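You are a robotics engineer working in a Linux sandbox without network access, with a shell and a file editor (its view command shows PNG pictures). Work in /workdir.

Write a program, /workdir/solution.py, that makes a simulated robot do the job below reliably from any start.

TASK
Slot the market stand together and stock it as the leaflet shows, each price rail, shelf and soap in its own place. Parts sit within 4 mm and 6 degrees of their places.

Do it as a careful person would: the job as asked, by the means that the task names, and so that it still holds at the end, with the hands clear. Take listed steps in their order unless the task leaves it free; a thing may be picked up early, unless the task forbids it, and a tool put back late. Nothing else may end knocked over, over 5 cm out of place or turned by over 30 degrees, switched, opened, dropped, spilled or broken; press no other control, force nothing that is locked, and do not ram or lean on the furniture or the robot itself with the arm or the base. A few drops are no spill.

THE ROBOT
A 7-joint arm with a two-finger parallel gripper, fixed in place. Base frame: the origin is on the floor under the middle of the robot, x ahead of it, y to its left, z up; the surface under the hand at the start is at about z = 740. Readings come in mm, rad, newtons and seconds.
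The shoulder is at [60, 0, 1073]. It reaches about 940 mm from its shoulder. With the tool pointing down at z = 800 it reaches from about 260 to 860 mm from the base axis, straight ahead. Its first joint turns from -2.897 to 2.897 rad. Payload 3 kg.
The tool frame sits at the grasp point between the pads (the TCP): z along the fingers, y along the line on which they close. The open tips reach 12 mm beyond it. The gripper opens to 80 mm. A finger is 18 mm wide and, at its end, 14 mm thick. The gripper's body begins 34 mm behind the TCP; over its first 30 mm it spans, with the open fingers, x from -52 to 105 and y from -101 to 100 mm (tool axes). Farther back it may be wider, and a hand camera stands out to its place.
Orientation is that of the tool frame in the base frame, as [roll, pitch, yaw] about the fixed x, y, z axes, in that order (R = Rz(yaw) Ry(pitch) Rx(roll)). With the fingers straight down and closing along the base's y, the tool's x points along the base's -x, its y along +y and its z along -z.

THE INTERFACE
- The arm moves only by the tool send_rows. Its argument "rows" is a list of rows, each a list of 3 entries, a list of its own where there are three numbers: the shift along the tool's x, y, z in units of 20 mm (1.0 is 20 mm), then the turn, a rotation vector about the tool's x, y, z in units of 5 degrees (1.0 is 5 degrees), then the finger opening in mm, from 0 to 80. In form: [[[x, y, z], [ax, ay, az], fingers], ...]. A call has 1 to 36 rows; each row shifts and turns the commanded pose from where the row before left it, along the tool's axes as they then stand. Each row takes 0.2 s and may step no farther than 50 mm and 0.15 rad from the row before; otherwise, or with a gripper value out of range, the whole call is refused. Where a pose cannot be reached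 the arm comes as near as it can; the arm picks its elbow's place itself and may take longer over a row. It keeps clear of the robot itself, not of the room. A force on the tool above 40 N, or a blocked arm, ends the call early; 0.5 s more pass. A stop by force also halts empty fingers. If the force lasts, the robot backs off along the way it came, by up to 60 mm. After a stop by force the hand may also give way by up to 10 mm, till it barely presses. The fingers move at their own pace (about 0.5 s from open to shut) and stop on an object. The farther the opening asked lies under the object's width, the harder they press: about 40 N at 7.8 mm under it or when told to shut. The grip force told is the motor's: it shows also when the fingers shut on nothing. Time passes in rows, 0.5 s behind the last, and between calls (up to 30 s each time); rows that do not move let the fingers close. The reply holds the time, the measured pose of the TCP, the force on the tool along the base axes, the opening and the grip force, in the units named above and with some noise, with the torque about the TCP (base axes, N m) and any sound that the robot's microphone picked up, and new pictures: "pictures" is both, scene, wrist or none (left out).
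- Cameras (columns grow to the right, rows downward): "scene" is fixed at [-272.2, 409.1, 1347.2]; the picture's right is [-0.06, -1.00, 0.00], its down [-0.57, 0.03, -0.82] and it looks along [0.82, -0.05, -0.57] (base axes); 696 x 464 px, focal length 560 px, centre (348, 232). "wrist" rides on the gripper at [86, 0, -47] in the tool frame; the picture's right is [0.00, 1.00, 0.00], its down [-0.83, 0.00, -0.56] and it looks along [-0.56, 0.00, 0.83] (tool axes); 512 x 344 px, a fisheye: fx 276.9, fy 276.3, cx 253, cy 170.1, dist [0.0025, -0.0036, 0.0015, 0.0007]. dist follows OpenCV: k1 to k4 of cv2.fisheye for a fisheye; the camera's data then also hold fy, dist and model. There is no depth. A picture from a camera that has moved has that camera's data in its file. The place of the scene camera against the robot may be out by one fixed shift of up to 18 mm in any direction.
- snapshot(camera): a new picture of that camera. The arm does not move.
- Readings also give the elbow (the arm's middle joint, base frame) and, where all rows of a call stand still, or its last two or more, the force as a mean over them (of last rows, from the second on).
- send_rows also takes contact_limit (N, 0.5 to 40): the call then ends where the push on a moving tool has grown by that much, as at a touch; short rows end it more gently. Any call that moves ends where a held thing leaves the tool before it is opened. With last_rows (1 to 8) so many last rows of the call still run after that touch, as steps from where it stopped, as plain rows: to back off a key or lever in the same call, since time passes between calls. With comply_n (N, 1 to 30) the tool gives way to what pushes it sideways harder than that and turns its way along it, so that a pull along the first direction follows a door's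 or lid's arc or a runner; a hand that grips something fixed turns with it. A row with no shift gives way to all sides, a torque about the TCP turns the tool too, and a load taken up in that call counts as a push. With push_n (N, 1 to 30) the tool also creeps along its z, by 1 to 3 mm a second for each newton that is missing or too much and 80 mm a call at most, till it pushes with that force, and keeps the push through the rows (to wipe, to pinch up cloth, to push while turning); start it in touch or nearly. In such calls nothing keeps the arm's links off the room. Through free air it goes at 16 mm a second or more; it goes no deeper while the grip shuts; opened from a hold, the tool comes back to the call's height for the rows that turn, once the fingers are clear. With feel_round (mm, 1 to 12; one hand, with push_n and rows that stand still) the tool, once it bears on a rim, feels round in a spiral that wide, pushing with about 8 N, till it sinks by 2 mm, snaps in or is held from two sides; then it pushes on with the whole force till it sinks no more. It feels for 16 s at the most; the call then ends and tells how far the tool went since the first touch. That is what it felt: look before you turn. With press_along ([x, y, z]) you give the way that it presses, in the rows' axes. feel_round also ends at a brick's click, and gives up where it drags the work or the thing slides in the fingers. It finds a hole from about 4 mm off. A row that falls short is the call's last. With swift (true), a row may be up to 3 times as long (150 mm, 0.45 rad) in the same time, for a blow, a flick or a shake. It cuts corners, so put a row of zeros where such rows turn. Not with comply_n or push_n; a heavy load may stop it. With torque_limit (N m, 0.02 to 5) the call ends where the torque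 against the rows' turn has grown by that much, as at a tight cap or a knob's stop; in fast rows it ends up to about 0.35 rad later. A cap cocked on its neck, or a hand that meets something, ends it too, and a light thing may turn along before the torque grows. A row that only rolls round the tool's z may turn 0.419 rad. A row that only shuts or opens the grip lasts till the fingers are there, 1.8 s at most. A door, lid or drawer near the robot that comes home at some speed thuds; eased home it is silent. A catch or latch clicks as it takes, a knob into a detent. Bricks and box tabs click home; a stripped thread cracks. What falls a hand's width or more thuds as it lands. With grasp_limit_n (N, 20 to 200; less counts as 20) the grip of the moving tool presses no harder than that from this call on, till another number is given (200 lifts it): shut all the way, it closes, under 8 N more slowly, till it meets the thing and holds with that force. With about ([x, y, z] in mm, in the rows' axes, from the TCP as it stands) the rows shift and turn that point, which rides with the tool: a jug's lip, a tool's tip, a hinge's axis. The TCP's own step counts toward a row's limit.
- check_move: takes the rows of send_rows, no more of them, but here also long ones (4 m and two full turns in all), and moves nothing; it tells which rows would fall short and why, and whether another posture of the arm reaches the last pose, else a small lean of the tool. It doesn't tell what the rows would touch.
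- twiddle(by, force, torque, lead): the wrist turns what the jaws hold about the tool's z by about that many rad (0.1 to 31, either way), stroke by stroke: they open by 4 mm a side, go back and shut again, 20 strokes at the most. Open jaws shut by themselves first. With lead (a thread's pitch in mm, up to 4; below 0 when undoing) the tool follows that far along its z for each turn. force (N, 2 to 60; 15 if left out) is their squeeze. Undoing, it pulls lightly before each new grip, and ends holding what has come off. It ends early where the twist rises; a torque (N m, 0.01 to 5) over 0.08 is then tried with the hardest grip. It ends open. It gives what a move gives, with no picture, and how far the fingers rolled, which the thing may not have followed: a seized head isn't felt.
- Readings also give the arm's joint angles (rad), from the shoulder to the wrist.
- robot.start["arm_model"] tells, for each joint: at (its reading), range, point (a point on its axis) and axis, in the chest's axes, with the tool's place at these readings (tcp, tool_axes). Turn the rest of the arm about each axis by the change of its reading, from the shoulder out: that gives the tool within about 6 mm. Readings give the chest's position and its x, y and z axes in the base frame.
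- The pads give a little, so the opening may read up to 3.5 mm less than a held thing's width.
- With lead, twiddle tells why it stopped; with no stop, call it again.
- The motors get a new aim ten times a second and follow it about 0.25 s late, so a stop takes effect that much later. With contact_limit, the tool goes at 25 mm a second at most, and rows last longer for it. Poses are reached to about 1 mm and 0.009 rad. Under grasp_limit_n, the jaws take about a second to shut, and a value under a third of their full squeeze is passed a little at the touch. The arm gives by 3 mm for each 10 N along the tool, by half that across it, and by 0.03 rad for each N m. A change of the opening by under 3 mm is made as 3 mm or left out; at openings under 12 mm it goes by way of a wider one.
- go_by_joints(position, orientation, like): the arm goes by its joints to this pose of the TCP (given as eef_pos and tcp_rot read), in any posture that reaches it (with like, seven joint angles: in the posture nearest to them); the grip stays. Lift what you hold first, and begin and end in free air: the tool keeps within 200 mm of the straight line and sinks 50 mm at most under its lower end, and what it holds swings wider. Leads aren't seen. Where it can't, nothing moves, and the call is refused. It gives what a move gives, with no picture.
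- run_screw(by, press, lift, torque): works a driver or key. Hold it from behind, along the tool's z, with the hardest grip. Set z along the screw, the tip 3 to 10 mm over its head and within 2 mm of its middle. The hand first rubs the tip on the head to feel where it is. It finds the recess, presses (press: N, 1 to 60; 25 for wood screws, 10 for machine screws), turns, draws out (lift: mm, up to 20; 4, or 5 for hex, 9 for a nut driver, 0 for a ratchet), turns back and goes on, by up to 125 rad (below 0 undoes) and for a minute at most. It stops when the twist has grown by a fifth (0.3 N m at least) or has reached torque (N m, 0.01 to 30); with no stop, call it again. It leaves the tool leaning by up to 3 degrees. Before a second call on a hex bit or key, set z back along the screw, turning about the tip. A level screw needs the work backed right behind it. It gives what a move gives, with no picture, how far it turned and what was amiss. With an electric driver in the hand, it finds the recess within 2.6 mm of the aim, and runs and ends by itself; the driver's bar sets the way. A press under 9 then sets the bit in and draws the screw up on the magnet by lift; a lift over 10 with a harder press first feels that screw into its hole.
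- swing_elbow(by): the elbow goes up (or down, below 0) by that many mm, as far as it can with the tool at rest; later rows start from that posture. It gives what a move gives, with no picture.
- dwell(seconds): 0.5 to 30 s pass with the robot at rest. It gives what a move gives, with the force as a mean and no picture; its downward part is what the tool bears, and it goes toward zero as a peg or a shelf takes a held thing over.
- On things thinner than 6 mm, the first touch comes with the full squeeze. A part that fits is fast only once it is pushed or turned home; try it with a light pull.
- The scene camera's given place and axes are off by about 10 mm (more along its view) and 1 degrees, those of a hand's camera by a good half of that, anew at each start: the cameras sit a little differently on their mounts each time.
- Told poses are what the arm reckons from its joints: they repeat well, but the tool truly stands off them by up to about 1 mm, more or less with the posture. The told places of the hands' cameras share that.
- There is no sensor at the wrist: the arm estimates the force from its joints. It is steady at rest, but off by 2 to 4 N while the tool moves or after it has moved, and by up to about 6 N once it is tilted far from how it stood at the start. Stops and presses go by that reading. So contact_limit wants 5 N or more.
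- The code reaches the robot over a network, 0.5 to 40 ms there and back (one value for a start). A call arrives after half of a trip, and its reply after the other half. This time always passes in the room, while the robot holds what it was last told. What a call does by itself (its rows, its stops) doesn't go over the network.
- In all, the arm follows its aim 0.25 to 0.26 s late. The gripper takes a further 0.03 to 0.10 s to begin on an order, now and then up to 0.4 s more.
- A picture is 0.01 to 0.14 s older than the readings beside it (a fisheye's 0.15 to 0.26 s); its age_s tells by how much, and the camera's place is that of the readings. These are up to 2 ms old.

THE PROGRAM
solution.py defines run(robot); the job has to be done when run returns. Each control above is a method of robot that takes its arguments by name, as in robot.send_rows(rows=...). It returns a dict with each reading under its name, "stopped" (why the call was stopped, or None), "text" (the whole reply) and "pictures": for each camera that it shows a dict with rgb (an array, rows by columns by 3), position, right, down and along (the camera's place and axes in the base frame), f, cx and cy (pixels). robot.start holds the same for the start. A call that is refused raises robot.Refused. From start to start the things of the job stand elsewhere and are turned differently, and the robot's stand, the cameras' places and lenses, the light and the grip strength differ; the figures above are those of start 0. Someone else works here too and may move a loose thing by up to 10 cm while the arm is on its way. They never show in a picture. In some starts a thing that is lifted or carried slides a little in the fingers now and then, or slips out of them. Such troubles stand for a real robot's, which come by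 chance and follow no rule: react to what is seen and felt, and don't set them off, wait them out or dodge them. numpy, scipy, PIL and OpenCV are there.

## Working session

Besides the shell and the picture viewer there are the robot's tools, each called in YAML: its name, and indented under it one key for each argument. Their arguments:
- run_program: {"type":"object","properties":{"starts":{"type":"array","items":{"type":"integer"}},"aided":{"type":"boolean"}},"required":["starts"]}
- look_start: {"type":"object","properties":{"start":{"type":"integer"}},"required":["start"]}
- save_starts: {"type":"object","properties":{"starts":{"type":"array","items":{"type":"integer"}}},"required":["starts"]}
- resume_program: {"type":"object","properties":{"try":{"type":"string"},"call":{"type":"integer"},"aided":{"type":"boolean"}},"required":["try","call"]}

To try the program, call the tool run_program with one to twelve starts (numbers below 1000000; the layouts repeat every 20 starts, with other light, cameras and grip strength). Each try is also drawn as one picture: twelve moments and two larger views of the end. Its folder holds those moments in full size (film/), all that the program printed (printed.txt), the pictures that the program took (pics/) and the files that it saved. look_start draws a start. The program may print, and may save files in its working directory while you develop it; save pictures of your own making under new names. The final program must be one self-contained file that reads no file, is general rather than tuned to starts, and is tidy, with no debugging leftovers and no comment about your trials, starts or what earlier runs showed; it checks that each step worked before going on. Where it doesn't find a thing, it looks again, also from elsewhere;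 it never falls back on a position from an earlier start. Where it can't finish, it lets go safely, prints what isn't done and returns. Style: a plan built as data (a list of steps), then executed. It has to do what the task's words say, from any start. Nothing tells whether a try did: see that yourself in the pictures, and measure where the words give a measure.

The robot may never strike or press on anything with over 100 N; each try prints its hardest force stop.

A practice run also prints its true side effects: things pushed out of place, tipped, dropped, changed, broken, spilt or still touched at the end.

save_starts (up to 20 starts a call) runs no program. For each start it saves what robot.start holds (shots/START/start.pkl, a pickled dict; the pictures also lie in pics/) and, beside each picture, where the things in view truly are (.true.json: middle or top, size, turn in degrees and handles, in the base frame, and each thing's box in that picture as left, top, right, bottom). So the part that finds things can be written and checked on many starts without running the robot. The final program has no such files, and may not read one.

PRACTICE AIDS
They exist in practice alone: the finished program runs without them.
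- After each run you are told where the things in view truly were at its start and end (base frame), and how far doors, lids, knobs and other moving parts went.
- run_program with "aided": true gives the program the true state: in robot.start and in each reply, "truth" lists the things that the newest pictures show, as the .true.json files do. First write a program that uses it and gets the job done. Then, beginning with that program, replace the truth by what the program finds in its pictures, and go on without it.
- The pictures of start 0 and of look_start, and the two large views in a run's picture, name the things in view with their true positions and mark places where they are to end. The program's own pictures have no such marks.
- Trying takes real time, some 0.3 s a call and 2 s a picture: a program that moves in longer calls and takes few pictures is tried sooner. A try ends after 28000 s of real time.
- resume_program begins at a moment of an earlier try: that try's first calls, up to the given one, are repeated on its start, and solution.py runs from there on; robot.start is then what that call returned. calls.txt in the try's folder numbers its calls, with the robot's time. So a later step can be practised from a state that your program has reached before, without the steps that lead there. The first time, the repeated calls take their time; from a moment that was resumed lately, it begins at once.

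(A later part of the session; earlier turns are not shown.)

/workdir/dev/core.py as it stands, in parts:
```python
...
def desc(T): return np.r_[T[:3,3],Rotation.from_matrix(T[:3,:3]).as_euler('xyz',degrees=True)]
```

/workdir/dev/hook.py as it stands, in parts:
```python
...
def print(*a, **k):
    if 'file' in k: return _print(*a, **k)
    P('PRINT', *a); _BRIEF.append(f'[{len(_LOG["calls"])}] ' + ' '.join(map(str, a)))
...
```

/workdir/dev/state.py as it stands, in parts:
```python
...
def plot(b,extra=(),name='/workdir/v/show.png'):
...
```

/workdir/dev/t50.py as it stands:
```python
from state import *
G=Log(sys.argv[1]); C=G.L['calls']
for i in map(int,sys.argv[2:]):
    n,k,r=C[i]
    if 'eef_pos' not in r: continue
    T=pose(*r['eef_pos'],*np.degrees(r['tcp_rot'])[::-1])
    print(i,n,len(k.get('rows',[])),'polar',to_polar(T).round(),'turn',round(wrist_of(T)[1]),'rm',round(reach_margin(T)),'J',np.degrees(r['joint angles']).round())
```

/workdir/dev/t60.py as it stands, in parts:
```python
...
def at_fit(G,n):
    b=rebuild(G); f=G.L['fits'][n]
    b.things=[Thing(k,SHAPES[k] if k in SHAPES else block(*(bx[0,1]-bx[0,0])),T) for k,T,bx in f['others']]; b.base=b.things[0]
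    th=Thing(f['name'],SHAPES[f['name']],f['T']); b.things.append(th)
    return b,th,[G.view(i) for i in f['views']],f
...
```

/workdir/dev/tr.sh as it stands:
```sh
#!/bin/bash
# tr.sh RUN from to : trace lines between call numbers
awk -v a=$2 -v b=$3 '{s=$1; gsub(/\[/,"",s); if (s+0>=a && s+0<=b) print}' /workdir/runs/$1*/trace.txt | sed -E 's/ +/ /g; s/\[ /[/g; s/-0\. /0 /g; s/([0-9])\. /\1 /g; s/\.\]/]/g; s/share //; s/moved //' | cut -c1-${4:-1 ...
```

```bash
cd /workdir && cat src/g_grips.py; cat src/e_arm.py
```

```text
# ---------------------------------------------------------------- the plan and the grips

# How far above its seat a part is clear of it.
ENTRY = {"panel": 15.0, "rail": 34.0, "sign": 36.0, "shelf": 8.0, "candle": 4.0, "soap": 4.0, "tin": 4.0}
GOODS = ("candle", "soap", "tin")
LOOSE = (*GOODS, "sign")              # what can stand on the bare table
MOST_LEAN = 69.5                      # of the hand, in degrees from straight down
SHALLOW = 6.0                         # the cost of a shallow grip
IN_POCKET = POCKET_FLOOR + FINGER_TIP + 1.2


@dataclass(eq=False)
class Step:
    kind: str
    place: str
    seat: np.ndarray                  # in the base's frame
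    guides: tuple                     # the parts that form the seat
    thing: Thing = None               # the part that has been put there

    def part_on(self, base):
        """Its part as it will sit on a base at that pose."""
        return Thing(self.kind, SHAPES[self.kind], base @ self.seat, self.seat)


def make_plan(wares, soaps):
    """The leaflet's steps, for the wares from the lowest tier up and the soaps from left to right."""
    tiers = {ware: (name, pose(0, y, GROOVE_FLOOR + z))
             for ware, name, y, z in zip(wares, ("lowest", "middle", "top"), RISERS, TREADS)}
    plan = [Step("panel", f"{side} groove", pose(x, 0, GROOVE_FLOOR), ("base",))
            for side, x in (("left", -GROOVE_X), ("right", GROOVE_X))]
    plan += [Step(f"{ware} rail", f"{name} slots", tier @ pose(0, SLOT_AT, -RAIL_HEIGHT), ("panel",))
             for ware, (name, tier) in tiers.items()]
    plan += [Step(f"{ware} shelf", f"{name} tabs", tier @ pose(0, TAB_AT), ("panel", f"{ware} rail"))
             for ware, (name, tier) in tiers.items()]
    plan += [Step("sign", "posts", pose(0, POST_SLOT_Y, GROOVE_FLOOR + POST_SLOT_FLOOR - SIGN_NOTCH), ("panel",))]
    goods = {"candle": ["candle"] * 2, "soap": [f"{colour} soap" for colour in soaps], "tin": ["tin"] * 3}
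    for ware, kinds in goods.items():
        name, tier = tiers[ware]
        plan += [Step(kind, f"pocket {i + 1} of the {name} shelf", tier @ pose(x, TAB_AT, POCKET_FLOOR),
                      (f"{ware} shelf",)) for i, (kind, x) in enumerate(zip(kinds, POCKETS[ware]))]
    return plan


@dataclass(eq=False)
class Grip:
    T: np.ndarray                     # the tool's pose in the part's frame
    width: float
    opening: float                    # before the grip and after it
    cost: float = 0.0
    least: float = 2.5                # the room that the hand needs


@cache
def usual_grips(kind):
    """Grips from above on a part that is the right way up; the deeper ones hold it better if it slides."""
    family, (width, _, height) = kind.split()[-1], SHAPES[kind].high - SHAPES[kind].low
    if family == "panel":
        grips = [Grip(hand_pose((0, y + TAB_AT, z - 3), 90, lean), 6, 26, (131 - z) / 20 + lean / 20)
                 for y, z in zip(RISERS, TREADS) for lean in (20, 28, 35, 42)]
    elif family == "rail":
        grips = [Grip(hand_pose((x, 0, z), heading), 6, opening, cost)
                 for x, heading in ((-37, 0), (37, 180)) for z, opening, cost in ((24, 14, 0), (29, 18, SHALLOW))]
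    elif family == "sign":
        grips = [Grip(hand_pose((side * x, 0, z - depth), 90 + 90 * side, lean), 6, 18, lean / 10 + cost)
                 for side in (-1, 1) for x, z, lean in ((37, 71, 0), (44, 72, 20), (50, 72, 35))
                 for depth, cost in ((14, 0), (0, SHALLOW))]
    elif kind == "candle shelf":
        grips = [Grip(hand_pose((x, 0, FINGER_TIP + 2), heading), 50, 62) for x, heading in ((-37, 0), (37, 180))]
    elif family == "shelf":
        y, wall, opening = (-20.9, 8.3, 20) if kind == "tin shelf" else (-18.0, 14.1, 22)
        return [Grip(hand_pose((0, y, IN_POCKET), heading), wall, opening) for heading in (0, 180)]
    else:
        heights = [(20.5, 0)] if family == "tin" else [(height - 16, 0), (height - 6, SHALLOW)]
        grips = [Grip(hand_pose((0, 0, z), 90, lean), width, width + 8, abs(lean - 15) / 10 + cost)
                 for lean in (0, 8, 15, 22) for z, cost in heights]
        if family == "soap":
            grips += [Grip(hand_pose((0, 0, z), 0, lean), 20, 30, 2 + cost) for lean in (0, 15) for z, cost in heights]
    part = [Thing(kind, SHAPES[kind], np.eye(4))]
    return [grip for grip in grips if clearance(hand_shape(max(26, round(grip.width) + 20)), grip.T, part) > 6]


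# Where else a part can be pinched: the point, the axis along which the fingers close, the width and the opening.
PINCHES = {
    "panel": [((0, 78, 158), 1, 24, 44), *(((0, y, z), 0, 6, 26) for y, z in ((-13, 85), (39, 125), (78, 165)))],
    "rail": [*(((x, 0, 17), 2, 34, 48) for x in (0, 50)), *(((x, 0, 27), 1, 6, 20) for x in (0, 50, 100))],
    "sign": [((87, 0, 37), 2, 73, 80), *(((x, 0, z), 1, 6, 20) for x, z in ((0, 72), (60, 68), (100, 58)))],
    "shelf": [*(((x, 0, 4.5), 1, 50, 64) for x in (0, 45, 85, 102)), *(((x, 14, 4.5), 2, 8, 30) for x in (30, 85))],
    "soap": [((0, 0, z), axis, width, width + 10) for z in (18, 32) for axis, width in ((0, 40), (1, 20))],
    "candle": [((0, 0, z), 1, 40, 50) for z in (18, 32)],
    "tin": [((0, 0, z), 1, 36, 46) for z in (12, 20)],
}


@cache
def all_grips(kind):
    """Also the pinches, from each side on which the part may lie and at any lean."""
    shape, grips = SHAPES[kind], list(usual_grips(kind))
    part = [Thing(kind, shape, np.eye(4))]
    for (point, axis, width, opening), side in itertools.product(PINCHES[kind.split()[-1]], QUARTER_TURNS):
        for lean in (-52.5, -45, -30, -15, 0, 15, 22.5, 30, 45) if side[axis, 1] else ():
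            tips = apply(hand_pose((0, 0, 0), 0, lean), [(-9, 0, FINGER_TIP), (9, 0, FINGER_TIP)])
            frame = shifted(side, point)
            T = frame @ hand_pose((0, 0, max(0.0, shape.lowest(inv(frame)) + 0.8 - tips[:, 2].min())), 0, lean)
            if shape.round or all(clearance(hand_shape(wide), T, part) > least
                                  for wide, least in ((opening, -1), (100, 2.5))):
                lever = np.linalg.norm(point - shape.middle)
                grips.append(Grip(T, width, opening, 8 + abs(lean) / 15 + lever / 20, -0.5))
    if kind == "candle shelf":
        grips += [Grip(hand_pose((x, -22.7, IN_POCKET), heading), 4.5, 14, 12) for x, heading in ((-42, 0), (42, 180))]
    return grips


@cache
def turns_of(kind):
    """The turns about its own upright that leave a part looking the same."""
    step = 15 if SHAPES[kind].round else 360 if kind == "panel" else 180
    return [pose(yaw=turn) for turn in range(0, 360, step)]


def hand_cost(bench, tool, grip, spare, *but):
    """How awkward it is to have a grip with the tool at that pose; infinite if it can't be had."""
    if lean_of(tool) > MOST_LEAN:
        return np.inf
    reach = min(reach_margin(near) for near in (tool, raised(tool, 35), backed(tool, 32)))
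    if reach < 0:
        return np.inf
    cost = 15 / (reach + 4) + 20 * max(0.0, tool[2, 2] + 0.7)
    cost += 6 * sum(gap(tool, bad) < 12 and turn_between(tool, bad) < 10 for bad in bench.shunned)
    for near in (tool, raised(tool, 6), backed(tool, 20), raised(backed(tool, 20), 25), raised(tool, 40)):
        room = bench.arm_room(near, grip.opening, *but, floor=-3.0)
        if room < grip.least + spare:
            return np.inf
        cost += 8 / (max(room, 0) + 1)
    cost += 8 * (clearance(LINE_OF_SIGHT, tool, bench.besides(*but)) < 0)
    return cost if bench.arm_room(tool, grip.width, *but, floor=-3.0) > -1 else np.inf


def tipped(shape, T, grip, angle):
    """The pose T tipped onto one of its lower edges, so that the hand leans less."""
    ahead, points = unit((T @ grip.T)[:3, 2] * [1, 1, 0]), apply(T, shape.skin)
    turn = twist(np.r_[0, 0, 0, np.radians(angle) * np.cross(UP, ahead)])
    turned = turned_about(points[(points @ (ahead - UP)).argmax()], turn) @ T
    return raised(turned, shape.lowest(T) - shape.lowest(turned))


class Place:
    """A pose that a thing has or may be given, and what each grip costs there.

    With `tip`, the thing may also be let go that many degrees short of the pose, to settle into it.
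    """

    def __init__(self, bench, thing, T, *ignored, spare=0.0, tip=0.0):
        self.T, self.shape, self.tip = T, thing.shape, tip
        self.poses = [T @ turn for turn in turns_of(thing.kind)]
        self.cost = lambda grip, T: hand_cost(bench, T @ grip.T, grip, spare, thing, *ignored)
        self.way = cache(self.best_way)

    def best_way(self, grip):
        """The least cost, and the one of the thing's like poses that has it."""
        ways = [(self.cost(grip, T), T) for T in self.poses]
        for T in self.poses if self.tip else ():
            if 0 < lean_of(T @ grip.T) - self.tip < MOST_LEAN:
                T = tipped(self.shape, T, grip, self.tip)
                ways.append((self.cost(grip, T) + self.tip / 4, T))
        return min(ways, key=lambda way: way[0])

    def allows(self, grips):
        return any(self.cost(grip, T) < np.inf for grip in grips for T in self.poses)


@dataclass
class Move:
    cost: float
    grip: Grip
    start: np.ndarray                 # the part's poses: when gripped, when let go and when it has settled
    end: np.ndarray
    rest: np.ndarray


def link(start, end, grips):
    """The best move from one place to another; None if there is none."""
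    moves = [Move(grip.cost + start.way(grip)[0] + end.way(grip)[0], grip, start.way(grip)[1], end.way(grip)[1], end.T)
             for grip in grips if start.way(grip)[0] < np.inf]
    return min((move for move in moves if move.cost < np.inf), key=lambda move: move.cost, default=None)


def route(start, spots, grips, leads_on):
    """The first of the fewest moves, from spot to spot, that end on one which leads on; None if there are none."""
    reached = [(start, None)]
    for _ in range(3):
        sources, reached, left = reached, [], []
        for spot in spots:
            first = next((first or move for source, first in sources
                          for move in [link(source, spot, grips)] if move), None)
            if first is None:
                left.append(spot)
            elif leads_on(spot.T):
                return first
            elif sum(np.allclose(other.T[2], spot.T[2], atol=0.1) for other, _ in reached) < 6:
                reached.append((spot, first))
        spots = left
    return None


def reachable(kind, T, margin):
    return any(min(reach_margin(T @ grip.T), reach_margin(raised(T @ grip.T, 35))) > margin
               for grip in usual_grips(kind))


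def hook_poses(tip):
    """Tool poses that lean toward the robot, with the fingers' lowest edge at the origin of `tip`."""
    poses = [hand_pose((0, 0, 0), heading, lean) for heading, lean in ((-90, -20), (-90, -30), (-90, -40), (90, 15))]
    return [tip @ shifted(T, -min(apply(T, [(-9, 0, FINGER_TIP), (9, 0, FINGER_TIP)]), key=lambda p: p[2]))
            for T in poses]


# ---------------------------------------------------------------- the arm

SHOULDER = np.array([60.0, 0.0, 1073.0])
DOWN = pose(pitch=180)
CAMERA_AT, CAMERA_DIP = np.array([86.0, 0.0, -47.0]), 55.8
FINGER_TIP, UPPER_ARM, FOREARM = 12.0, 327.0, 393.0
FOREARM_SHAPE = Shape([(-52, -52, -52), (52, 52, 330)], NO_EDGES)
LINE_OF_SIGHT = Shape([[(30, -8, -28), (52, 8, -12)], [(52, -8, -42), (75, 8, -26)]], NO_EDGES)
WRIST_SHAPE = Shape([[(-5, -60, -35), (165, 165, 35)], [(15, -40, -55), (145, 145, 55)]], NO_EDGES)


def hand_pose(point, heading, lean=0.0):
    """The tool at a point, its camera facing along `heading`, its body leaning to the camera's side."""
    return pose(*point, yaw=heading, pitch=-lean) @ DOWN


def lean_of(tool):
    return float(np.degrees(np.arccos(max(-1.0, min(1.0, -tool[2, 2])))))


def bearing_of(point):
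    return float(np.degrees(np.arctan2(point[1] - SHOULDER[1], point[0] - SHOULDER[0])))


def toward_robot(T, step=90):
    """A thing's pose, turned by steps until its y axis points most nearly away from the robot."""
    return T @ pose(yaw=step * np.round(wrap(bearing_of(T[:3, 3]) - 90 - yaw_of(T)) / step))


def wrist_of(T):
    """For a tool pose, the middle of the wrist and the wrist's turn."""
    x, y, _ = (SHOULDER - T[:3, 3]) @ T[:3, :3]
    turn = np.arctan2(y, x)
    return apply(T, (88 * np.cos(turn), 88 * np.sin(turn), -207)), np.degrees(turn)


def forearm_slope(wrist):
    """How steeply the forearm rises from the wrist to the elbow, in degrees."""
    stretch = np.linalg.norm(wrist - SHOULDER)
    bend = np.arccos(np.clip((stretch ** 2 + FOREARM ** 2 - UPPER_ARM ** 2) / (2 * stretch * FOREARM), -1, 1))
    return np.degrees(bend + np.arcsin((SHOULDER[2] - wrist[2]) / stretch))


def arm_links(T):
    """For a tool pose, the shapes and poses of the forearm and of the wrist, which bulges to the left."""
    wrist, turn = wrist_of(T)
    return [(FOREARM_SHAPE, pose(*wrist, bearing_of(wrist), forearm_slope(wrist) - 90)),
            (WRIST_SHAPE, T @ pose(0, 0, -207, turn))]


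def reach_margin(T):
    """How far a tool pose lies within the arm's reach and its wrist's turn and bend, in mm or degrees."""
    wrist, turn = wrist_of(T)
    stretch = np.linalg.norm(wrist - SHOULDER)
    outward = np.degrees(np.arctan2(T[:2, 2] @ unit((wrist - SHOULDER)[:2]), -T[2, 2]))
    bend = 78 - forearm_slope(wrist) - outward
    return float(min(715 - stretch, stretch - 235, 152 - abs(wrap(turn - 45)), 2 * (bend + 24)))


def to_polar(T):
    """Radius, bearing and height, the heading against the bearing, pitch and roll."""
    roll, pitch, yaw = Rotation.from_matrix((T @ DOWN)[:3, :3]).as_euler("xyz", degrees=True)
    bearing = bearing_of(T[:3, 3])
    radius = np.linalg.norm((T[:3, 3] - SHOULDER)[:2])
    return np.array([radius, bearing, T[2, 3], wrap(yaw - bearing - 45) + 45, pitch, roll])


def from_polar(radius, bearing, z, spin, pitch, roll):
    return pose(*SHOULDER[:2], 0, bearing) @ pose(radius, 0, z, spin, pitch, roll) @ DOWN


def within_reach(polar):
    """The same polar pose, drawn in or pushed out for as far as that helps the arm to reach it."""
    def margin(polar):
        return min(3.0, reach_margin(from_polar(*polar)))

    for step in np.outer((-8, 8), np.eye(6)[0]) if margin(polar) < 3 else ():
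        while margin(polar + step) > margin(polar) + 0.8:
            polar = polar + step
    return polar


def polar_steps(a, b, step=30.0):
    """Polar poses from one to another, with both ends."""
    change = abs(b - a)
    length = np.linalg.norm([change[0], np.radians(change[1]) * max(a[0], b[0]), change[2]])
    turn = np.linalg.norm([abs(b[1] + b[3] - a[1] - a[3]), change[4], change[5]])
    return np.linspace(a, b, int(max(length / step, turn / (step / 5))) + 2)


def nearest_reached(T):
    return from_polar(*within_reach(to_polar(T)))


class Trouble(Exception):
    """Something didn't go as planned."""


class Arm:
    def __init__(self, robot):
        self.robot, self.reading, self.opening = robot, robot.start, 80.0
        self.least_opening = -np.inf      # below this the fingers have lost what they held

    @property
    def tool(self):
        return pose(*self.reading["eef_pos"], *np.degrees(self.reading["tcp_rot"])[::-1])

    @property
    def empty(self):
        return self.reading["opening"] < self.least_opening

    def follow(self, poses, pause=0, **limits):
        """Pass through the poses; False if something stopped the arm."""
        poses = [self.tool, *(T for ends in zip([self.tool, *poses], poses) for T in strides(*ends, 45, 8))]
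        steps = [untwist(inv(a) @ b) for a, b in zip(poses, poses[1:])] + [np.zeros(6)] * pause
        rows = [[(s[:3] / 20).tolist(), (np.degrees(s[3:]) / 5).tolist(), float(self.opening)] for s in steps]
        for first in range(0, len(rows), 36):
            try:
                self.reading = self.robot.send_rows(rows=rows[first:first + 36], pictures="none", **limits)
            except self.robot.Refused as refusal:
                raise Trouble(f"a move was refused: {refusal}") from refusal
            if self.empty:
                raise Trouble("it has slipped out of the fingers")
            if self.reading["stopped"]:
                return False
        if rows and "push_n" not in limits and gap(self.tool, poses[-1]) > 12:
            raise Trouble("the arm fell short")
        return True

    @property
    def twisted(self):
        """Whether the elbow or the wrist has wandered to one side."""
        return max(abs(self.reading["joint angles"][2]), abs(self.reading["joint angles"][4]) / 1.5) > 0.7

    def untwist_at(self, goal):
        """Go to a pose in free air with the elbow up and the wrist straight."""
        like = [float(np.radians(bearing_of(goal[:3, 3]))), 0.0, 0.0, 2.1, 0.0, 1.0, 0.0]
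        place, angles = goal[:3, 3].tolist(), Rotation.from_matrix(goal[:3, :3]).as_euler("xyz").tolist()
        with suppress(self.robot.Refused):
            self.reading = self.robot.go_by_joints(position=place, orientation=angles, like=like)

    def line(self, goal, step=25.0, pause=1, **limits):
        return self.follow(strides(self.tool, goal, step, 6), pause, **limits)

    def settle(self, goal):
        """Go to a pose nearby and take up what the joints leave over; False if something is in the way."""
        for _ in range(4):
            if gap(self.tool, goal) < 0.25 and turn_between(self.tool, goal) < 0.1:
                break
            if not self.line(goal, 5.0, contact_limit=12.0):
                return False
        return True

    def feel(self, goal, step=2.0, force=8.0):
        """Go slowly until something is touched; True if nothing was."""
        return self.line(goal, step, 0, contact_limit=force)

    def feel_round(self):
        """Press down gently and circle until what is held sinks in."""
        self.follow([], 3, push_n=12, feel_round=4, press_along=(-UP @ self.tool[:3, :3]).tolist())

    def rise(self, height, step=12.0):
        return self.line(nearest_reached(raised(self.tool, height)), step)

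    def back_off(self, distance):
        return self.line(nearest_reached(backed(self.tool, distance)), 12.0)

    def grip(self, opening, force=200.0):
        """Move the fingers; gives the opening that they reach."""
        self.opening, self.least_opening = opening, -np.inf
        self.follow([], 1, grasp_limit_n=force)
        self.follow([], 3)
        return self.reading["opening"]
```

```bash
cd /workdir/dev && ls ../ && ls ../tries 2>/dev/null | tail -12; cat tq.sh; cat t60.py; cat state.py; cat dry.py; cat mkresume.py; cat show.py
```

```text
dev
pics
runs
shots
solution.py
src
start0
v
#!/bin/bash
# condensed trace
/workdir/dev/tr.sh $1 $2 $3 ${4:-150} | grep -v "fit#.*stand\|straighten_arm\|-> shift False\|-> clear_way False\|shift .* [0-9] grips\|-> sits True\|-> lower True\|-> shift True" | awk '{if ($3 ~ /^fit#/ && prev ~ /^fit#/ && $1==p1) next; prev=$3; p1=$1; $2=""; print}'
"""offline lost-thing search with the state at the time: t60.py [run:fit ...]"""
from state import *
import time
ims=[]
def at_fit(G,n):
    b=rebuild(G); f=G.L['fits'][n]
    b.things=[Thing(k,SHAPES[k] if k in SHAPES else block(*(bx[0,1]-bx[0,0])),T) for k,T,bx in f['others']]; b.base=b.things[0]
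    th=Thing(f['name'],SHAPES[f['name']],f['T']); b.things.append(th)
    return b,th,[G.view(i) for i in f['views']],f
def test(run,n):
    G=Log(run); b,th,views,f=at_fit(G,n); t0=time.time()
    near=views[1].on_level(np.array([256.,172]),b.table+20)[:2]
    fit=b.fit_freely(th,views,near,200 if len(views)==3 else 600); t1=time.time()
    print(run,n,th.kind,f['views'],'old',desc(f['T']).round(),end=' ')
    if fit:
        sup=support([unexplained(v,b.besides(th),b.floor_in(v)) for v in views],th.shape,fit.T[None])[0]
        print('new',desc(fit.T).round(),f'{fit.share:.2f}',fit.count,f'sup {sup:.2f}',end=' ')
        v=max(views,key=lambda v:len(visible_edges(v,th.shape.shown_in(v,fit.T),fit.T,b.besides(th))[0]))
        ims.append(overlay(v,[(th.shape.shown_in(v,fit.T),fit.T,b.besides(th))],sc=1))
    print(f' {t1-t0:.1f}s',flush=True)
SHELF='021_start59:58 021_start59:64 021_start59:72 021_start64:59 021_start64:79 021_start64:96 021_start64:105 017_start49:47 017_start53:55 017_start57:56 015_start47:58 014_start44:54 014_start46:47 015_start51:56'
if __name__=='__main__':
    for a in sys.argv[1:] or SHELF.split(): test(a.split(':')[0],int(a.split(':')[1]))
    mont(ims,'/workdir/v/show.png',min(4,len(ims)),1)
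"""Rebuild a Builder from a run's final log."""
import sys; sys.path.insert(0,'/workdir/dev')
from show import *
class R: start={'eef_pos':[400,300,1000],'tcp_rot':[np.pi,0,np.pi],'opening':80}
def rebuild(G,key='things'):
    b=Builder(R); L=G.L; b.table=L['table']; b.tint=L['tint']; b.mount=G.mount; b.outline=ConvexHull(L['outline'])
    prev=None
    for k,T,seat,bx in L[key]:
        sh=SHAPES[k] if k!='rack' else block(*(bx[0,1]-bx[0,0]))
        b.things.append(Thing(k,sh,T,seat))
    b.panel_rack=next((t for t in b.things if t.kind=='rack' and t.shape.high[2]==20),None); b.base=b.things[0]; b.plan=make_plan(('tin','soap','candle'),SOAPS)
    for s in b.plan:
        for t in b.things:
            if t.kind==s.kind and t.seat is not None and gap(t.seat,s.seat)<1: s.thing=t
    return b
def plot(b,extra=(),name='/workdir/v/show.png'):
    im=np.full((900,900,3),255,np.uint8); c=b.base.T[:2,3]
    def px(p): return np.c_[450-(p[:,1]-c[1])*.75,450-(p[:,0]-c[0])*.75].astype(np.int32)
    cv2.polylines(im,[px(b.outline.points[b.outline.vertices])],True,(200,100,0),1)
    cv2.circle(im,tuple(px(SHOULDER[None])[0]),int(804*.75),(0,200,0),1)
    for t,col in [(t,(0,0,0)) for t in b.things]+[(t,(0,0,255)) for t in extra]:
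        for u in px(apply(t.T,t.shape.skin)): cv2.circle(im,tuple(u),0,col,-1)
        if t.kind not in('rack','hand'): cv2.putText(im,t.kind,tuple(px(t.middle[None])[0]),0,0.4,(255,0,0),1)
    cv2.imwrite(name,im)
"""Dry run of the planner on the surveyed state of logged runs: python dry.py RUN..."""
from state import *
import time
def dry(b,verbose=False):
    log=[]
    def take(thing,move):
        thing.T=move.start
        if thing.level and b.in_slot(thing.shape,thing.T): b.slots.append(upright(thing.T,b.table+RACK_FLOOR)@pose(yaw=90*(thing.kind=='panel')))
        b._t=thing; b._m=move
    def tag(m): 
        lean=np.degrees(np.arccos(-(m.start@m.grip.T)[2,2])); return f"{b._t.kind}({m.cost:.0f},L{lean:.0f},r{np.linalg.norm(m.start[:2,3]-SHOULDER[:2]):.0f})"
    def set_down(spot):
        b._t.T=b._m.rest; b._t.level=spot[2,2]>.99 or not b.in_slot(b._t.shape,spot); log.append('ASIDE '+tag(b._m)+str(desc(spot).round()))
    def insert(step,seat):
        log.append(b._t.kind[:1]+b._t.family[:2]+str(int(b._m.grip.T[2,3]))+("" if b._m.cost<28 and b._m.grip.least>0 else tag(b._m)))
    b.take=take; b.set_down=set_down; b.insert=insert; b.check=lambda *a:None; b.look_at=lambda *a:None
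    b.find_again=lambda t:log.append("FIND")
    b.measure=lambda *a:True; b.measure_stand=lambda *a:True; b.find_kit=lambda *a:None
    b.drag=lambda t,tip,o,d:log.append(f'DRAG {t.kind} {d}')
    for i in range(40):
        if not b.to_do(): break
        try: b.attempt(b.to_do()[0])
        except Trouble as e: log.append(f'FAIL {e}'); break
    return log
if __name__=='__main__':
  for run in sys.argv[1:]:
    G=Log(run); b=rebuild(G,'survey'); b.missing=[]; t0=time.time()
    log=dry(b); print(run,f'{time.time()-t0:.0f}s left',len(b.to_do()),' | '.join(log),flush=True)
"""python mkresume.py RUN 'lost kind' x y UNTIL [unseat kinds...] -> resume.py (state from the run's final log)"""
from state import *
import base64
G=Log(sys.argv[1]); L=G.L
L['things']=[(L['survey'][i] if t[0] in sys.argv[6:] else t) for i,t in enumerate(L['things'])]
S=dict(things=[(k,T.tolist(),None if seat is None else seat.tolist(),None if bx is None else bx.tolist()) for k,T,seat,bx in L['things']],mount=L['mount'].tolist(),scene_mount=L['scene_mount'].tolist(),tint=L['tint'].tolist(),table=float(L['table']),outline=L['outline'].tolist(),
  slots=[(T@pose(0,0,0,90*(k=='panel'))).tolist() for k,T,_,_ in L['survey'] if k.split()[-1] in('rail','sign','panel')],lost=sys.argv[2],at=[float(x) for x in sys.argv[3:5]],until=int(sys.argv[5]))
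open('resume.py','w').write(f'''
_S={S!r}
def _run(robot):
    b=Builder(robot); b.mount[:]=_S['mount']; b.scene_mount[:]=_S['scene_mount']; b.tint=np.array(_S['tint']); b.table=_S['table']; b.outline=ConvexHull(_S['outline']); b.missing=[]
    for k,T,seat,bx in _S['things']:
        b.things.append(Thing(k,SHAPES[k] if k!='rack' else block(*np.diff(np.array(bx)[0],axis=0)[0]),np.array(T),None if seat is None else np.array(seat)))
    b.panel_rack=next(t for t in b.things if t.kind=='rack' and t.shape.high[2]==20); b.base=b.things[0]; b.plan=make_plan(('tin','soap','candle'),SOAPS); b.slots=[np.array(T) for T in _S['slots']]
    for s in b.plan:
        for t in b.things:
            if t.kind==s.kind and t.seat is not None and gap(t.seat,s.seat)<1: s.thing=t
    if 'experiment' in globals(): b.arm.opening=robot.start['opening']; experiment(b); b.carry_out(); return b.withdraw()
    lost=min((t for t in b.things if t.kind==_S['lost'] and t.seat is None),key=lambda t:t.level); lost.T=pose(*_S['at'],b.table)
    b.arm.opening=robot.start['opening']; att=b.attempt
    def attempt(step):
        if b.plan.index(step)>=_S['until']: raise SystemError('until')
        att(step)
    b.attempt=attempt
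    try: b.find_again(lost)
    except Trouble as e: print(e)
    b.carry_out(); b.withdraw()
''')
"""python dev/show.py RUN [fN | vN | fN:x0,y0,x1,y1]... -> v/show.png   (fN/gN: first/last view's overlay of fit N; vN: plain view)"""
import sys,glob,pickle
sys.path.insert(0,'/workdir/dev')
from core import *
class Log:
    def __init__(s,run):
        s.dir=sorted(glob.glob(f'/workdir/runs/{run}*'))[0]; s.L=pickle.load(open(s.dir+'/log.pkl','rb')); s.mount=s.L['mount']; s._v={}
    def shot(s,shot):
        if 'at' not in shot: return shot
        with open(s.dir+'/shots.pkl','rb') as f: f.seek(shot['at']); return pickle.load(f)
    def view(s,n):
        if n not in s._v:
            shot,tool,op,call=s.L['views'][n]; shot=s.shot(shot); w=shot.get('model')=='fisheye'; v=View(shot,s.mount if w else s.L['scene_mount'],tool,op); classify(v,s.L['tint'] if w else table_tint([v])); v.n=n; s._v[n]=v
        return s._v[n]
    def fit(s,n):
        f=s.L['fits'][n]
        shape=SHAPES[f['name']] if f['name']!='stand' else Shape(f['shape'][0],f['shape'][1].astype(float))
        views=[s.view(i).from_tool() if f['hand'] else s.view(i) for i in f['views']]
        others=[Thing(k,Shape(b,np.zeros((0,6,3))),T) for k,T,b in f['others']]
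        return f,shape,views,others
if __name__=='__main__':
    G=Log(sys.argv[1]); ims=[]; cols=2; sc=2
    for a in sys.argv[2:]:
        if a.startswith('c='): cols=int(a[2:]); continue
        if a.startswith('s='): sc=int(a[2:]); continue
        crop=None
        if ':' in a: a,c=a.split(':'); crop=[int(x) for x in c.split(',')]
        if a[0]=='v': im=overlay(G.view(int(a[1:])),[],sc=sc,crop=crop)
        else:
            f,shape,views,others=G.fit(int(a[1:])); im=overlay(views[0 if a[0]=='f' else -1],[(shape,f['T'],others)],sc=sc,crop=crop)
        cv2.putText(im,a,(5,20),0,0.7,(0,255,255),2); ims.append(im)
    mont(ims,'/workdir/v/show.png',min(cols,len(ims)),1)
```

```bash
cd /workdir/dev && ./tq.sh 025_start94 325 380 170 | head -50; cat > t70.py <<'E'
from t60 import *
G=Log('025_start94'); b,th,views,f=at_fit(G,71)
print(f['name'],desc(f['T']).round(1))
for t in b.things: print(t.kind,desc(t.T).round(1))
plot(b)
E
python t70.py
```

```text
[327  fit#67 soap shelf [v57,v58] 0.98 n 433 [-0.2 -0.2 -0.1 0 0 0 ]
[329  feel free end-goal [0.2 0.2 0.3] F [-0.1, -1.7, 0.1]
[335  grip (0, 200) -> 13.2 36.0 F [-1.5, -1.1, 0.7]
[336  insert soap shelf [0 -13 96 0 0 0]
[337  !! stopped in row 9: the held thing left the tool; the commanded pose is now the measured one | heard: thud stopped in row 9: the held thing left the tool; the
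[337  PRINT soap shelf: it has slipped out of the fingers
[337  recover
[340  find_again soap shelf
[351  fit#68 soap shelf [v59,v60,v61] 1.00 n 136 [-0.6 0.3 -0.6 -0.6 -0.2 0.7]
[360  fit#71 soap shelf [v62,v63,v64] 0.98 n 167 [-0.1 0 -0.1 0.6 -0.1 0 ]
[360  attempt soap shelf
[360  clear_way soap shelf [500.7 440.7 836.9 0 0 -53.5] 2 grips
[360  shift soap shelf 169 grips
[360  clear_way soap shelf [500.7 440.7 836.9 0 0 -53.5] 169 grips
[360  find_again soap shelf
[369  fit#74 soap shelf [v65,v66,v67] 1.00 n 119 [0.1 -0.3 -0.1 0.2 0.1 -0.1]
[378  fit#77 soap shelf [v68,v69,v70] 0.98 n 166 [0 0.1 -0.1 0.9 0 -0.2]
[378  PRINT soap shelf: the soap shelf can't be reached
[378  recover
[379  attempt soap shelf
[379  clear_way soap shelf [500.7 440.7 836.9 0 0 -53.5] 2 grips
[379  shift soap shelf 169 grips
[379  clear_way soap shelf [500.7 440.7 836.9 0 0 -53.5] 169 grips
[379  find_again soap shelf
soap shelf [496.2 762.8 750.9 179.6   0.2 137.2]
base [511.1 448.4 740.9   0.    0.  -53.5]
rack [693.4 303.  740.9   0.    0.  -54. ]
panel [568.2 371.2 745.9   0.    0.  -53.5]
panel [454.  525.6 745.9   0.    0.  -53.5]
rack [638.  146.5 740.9   0.    0.  -53.5]
sign [693.4 302.7 760.9   0.    0.   36.1]
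rack [585.2 107.4 740.9   0.    0.  126.6]
tin rail [446.  400.2 762.9   0.    0.  -53.5]
rack [611.5 127.1 740.9   0.    0.  126.6]
soap rail [487.8 431.2 802.9   0.    0.  126.5]
rack [558.5  87.5 740.9   0.    0.  126.6]
candle rail [529.6 462.1 842.9   0.    0.  126.5]
rack [306.9 640.  740.9   0.    0.  -48.5]
candle shelf [306.9 640.  755.3   0.    0.  -48.5]
rack [426.5 746.  740.9   0.    0.  -48.8]
rack [366.8 692.9 740.9   0.    0.  131.5]
tin shelf [458.9 409.7 796.9   0.    0.  -53.5]
green soap [372.7 335.2 740.7   0.   -0.   16.1]
pink soap [310.2 285.  740.7  -0.   -0.  -23.9]
blue soap [262.6 406.4 740.8   0.    0.  -68.5]
candle [436.2 191.8 740.7  -0.   -0.    0.3]
candle [419.9 276.8 740.4  -0.   -0.   -0. ]
tin [223.6 524.5 741.1  -0.   -0.    0. ]
tin [327.4 379.9 741.2  -0.   -0.   -0. ]
tin [213.7 621.4 741.    0.    0.   -0.4]
leaflet [715.9 619.6 787.   59.8  -0.3 -42.8]
soap shelf [496.2 762.8 750.9 179.6   0.2 137.2]
```

View /workdir/v/show.png

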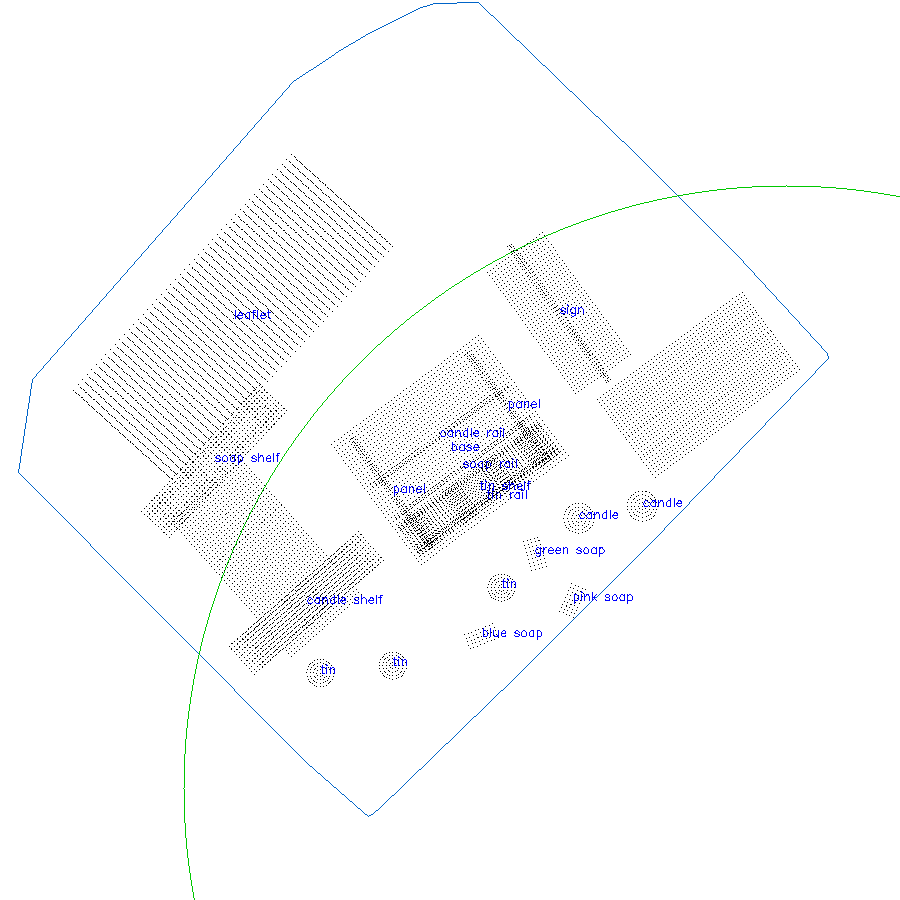

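```bash
cd /workdir/dev && python show.py 025_start94 s=1 c=3 v57 v58 v59 v62 v63 v64; ./tq.sh 025_start94 290 330 170 | head -30
```

```text
[290  fit#61 tin shelf HELD [v53,v54] 0.92 n 239 [1.6 0.1 0.8 2.2 -8.1 -0.1]
[290  lower [458.3 409.7 796.9 0 0 -53.6] 8.0
[296  feel TOUCH end-goal [0.6 0 4 ] F [-1.0, -1.9, 0.6]
[306  sits tin shelf [v55]
[306  attempt soap shelf
[306  draw_shelf_nearer soap shelf
[309  fit#65 soap shelf [v56] 0.96 n 299 [0.2 -0.5 -0.2 0 0 0.2]
[309  drag soap shelf [424.1 743.6 761.2 0 0 -48.5] 0 41
[311  grip (0,) -> 0.0 27.3 F [-0.3, -1.1, -1.0]
[317  feel free end-goal [-0.2 0.1 -1.2] F [1.2, -0.9, 2.6]
[318  feel free end-goal [-0.1 0.3 0.9] F [0.8, -0.1, 0.3]
[319  attempt soap shelf
[319  take soap shelf 5.7 grip[0 -18 18 0 0 180] [400.1 722.4 755.7 0 0 -48.5]->[500.7 440.7 836.9 0 0 -53.5]
[324  fit#66 soap shelf [v57] 0.98 n 238 [0.5 0.5 0 0 0 0.1]
[327  fit#67 soap shelf [v57,v58] 0.98 n 433 [-0.2 -0.2 -0.1 0 0 0 ]
[329  feel free end-goal [0.2 0.2 0.3] F [-0.1, -1.7, 0.1]
```

View /workdir/v/show.png

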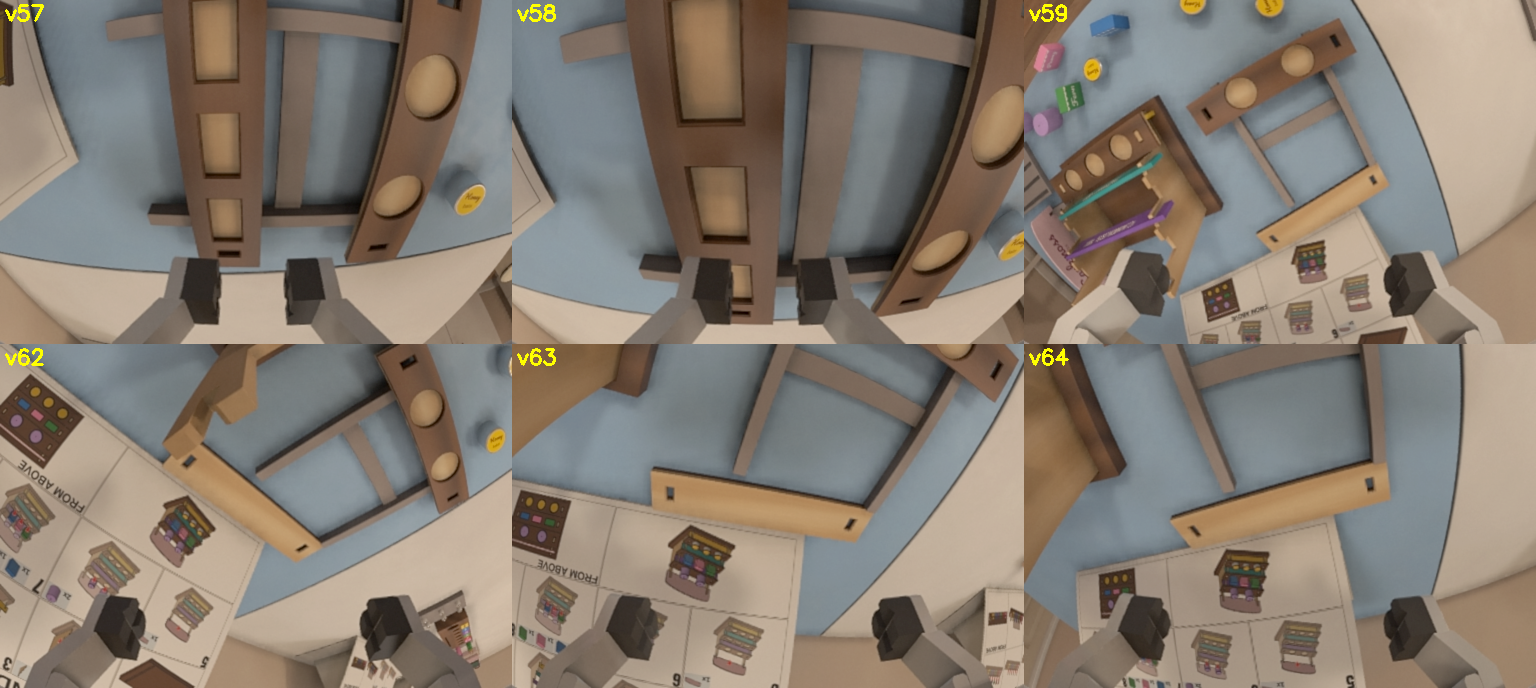

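```bash
cd /workdir/dev; ./tq.sh 025_start96 690 800 200 | head -60; python t50.py 025_start94 335 336 337 338 2>&1 | head
```

```text
[695  grip (0, 25) -> 34.8 26.7 F [-1.8, -0.3, -0.1]
[696  insert tin [-60 -65 60.4 0 0 0 ]
[697  !! stopped in row 15: the held thing left the tool; the commanded pose is now the measured one | stopped in row 15: the held thing left the tool; the commanded pose is now the measured one
[697  PRINT tin: it has slipped out of the fingers
[697  recover
[700  find_again tin
[711  fit#140 tin [v125,v126,v127] 0.78 n 170 [-0.6 0.2 0.8 -0.2 -4.5 1.5]
[720  fit#143 tin [v128,v129,v130] 0.69 n 246 [0 0 0.1 -0.2 10.9 -0.4]
[720  attempt tin
[720  take tin 7.0 grip[0 0 20 0 -15 90] [395 375.3 740.3 0 0 60 ]->[605.8 319.6 800.7 0 0 -44.9]
[725  fit#146 tin [v131] 0.95 n 53 [-0.6 0.6 -0.1 0 0 0 ]
[728  fit#147 tin [v131,v132] 0.88 n 99 [0.1 -0.1 0.1 0 0 0 ]
[730  feel free end-goal [0.3 0.6 -0.7] F [-0.7, -0.7, -0.7]
[736  grip (0, 25) -> 34.8 26.8 F [-0.3, 0.0, -0.9]
[737  insert tin [-60 -65 60.4 0 0 0 ]
[741  fit#148 tin HELD [v133,v134] 0.63 n 24 [-3.2 -0.2 9.4 0 7.1 0 ]
[742  feel free end-goal [-0.8 -0.9 0 ] F [-0.4, -0.5, -1.6]
[745  fit#163 tin HELD [v135,v136] 0.97 n 56 [1.7 -0.7 -1.4 0 1.1 0 ]
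[745  lower [605.2 319.9 801.4 0 0 -45 ] 4.0
[750  feel free end-goal [0 -0.1 3.3] F [-2.2, -1.4, 6.0]
[760  sits tin [v137]
[760  attempt tin
[760  take tin 7.5 grip[0 0 20 0 -15 90] [300.4 411.4 740.3 0 0 74.9]->[648.4 277.3 800.7 0 0 -45 ]
[765  fit#167 tin [v138] 0.96 n 54 [0.2 -0.1 0 0 0 0 ]
[768  fit#168 tin [v138,v139] 0.88 n 99 [-0.2 -0.1 0.3 0 0 0 ]
[770  feel free end-goal [0.1 0.1 -0.5] F [-1.0, -0.2, -1.4]
[776  grip (0, 25) -> 34.8 26.4 F [-0.4, 0.1, -1.3]
[777  insert tin [0 -65 60.4 0 0 0 ]
[781  fit#169 tin HELD [v140,v141] 0.88 n 46 [-0.3 0 2.6 0 -1.2 0 ]
[782  feel free end-goal [0.1 -0.5 -0.2] F [-1.8, -0.1, -0.5]
[785  fit#171 tin HELD [v142,v143] 0.88 n 51 [-1 -0.3 0.3 0 -0.4 0 ]
[785  lower [647.6 277.5 801.4 0 0 -44.9] 4.0
[790  feel free end-goal [0.5 0.8 3.2] F [0.2, 0.8, 3.7]
[800  sits tin [v144]
[800  attempt tin
[800  clear_way tin [690.4 235 800.7 0 0 -45 ] 4 grips
[800  take tin 39.3 grip[0 0 16 0 -45 180] [521.3 447.8 758.7 -144.4 -88.4 143.6]->[690.4 235 800.7 0 0 -135 ]
335 send_rows 7 polar [783.  65. 803.  66.  -0.   0.] turn 66 rm 16 J [ 67.  65.  -3.  55.   4.  60. -68.]
336 send_rows 21 polar [750.  62. 973.  69.   0.   0.] turn 69 rm 43 J [ 65.  43.  -5.  69.   4.  68. -71.]
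337 send_rows 1 polar [750.  62. 973.  69.   0.   0.] turn 69 rm 43 J [ 65.  43.  -5.  69.   4.  68. -71.]
338 send_rows 3 polar [750.  62. 973.  69.   0.   0.] turn 69 rm 43 J [ 65.  43.  -5.  69.   4.  68. -71.]
```

```bash
cd /workdir/dev && python show.py 025_start96 s=1 c=3 v145 v148 v149 v150 v151 v152
```

```text
(no output)
```

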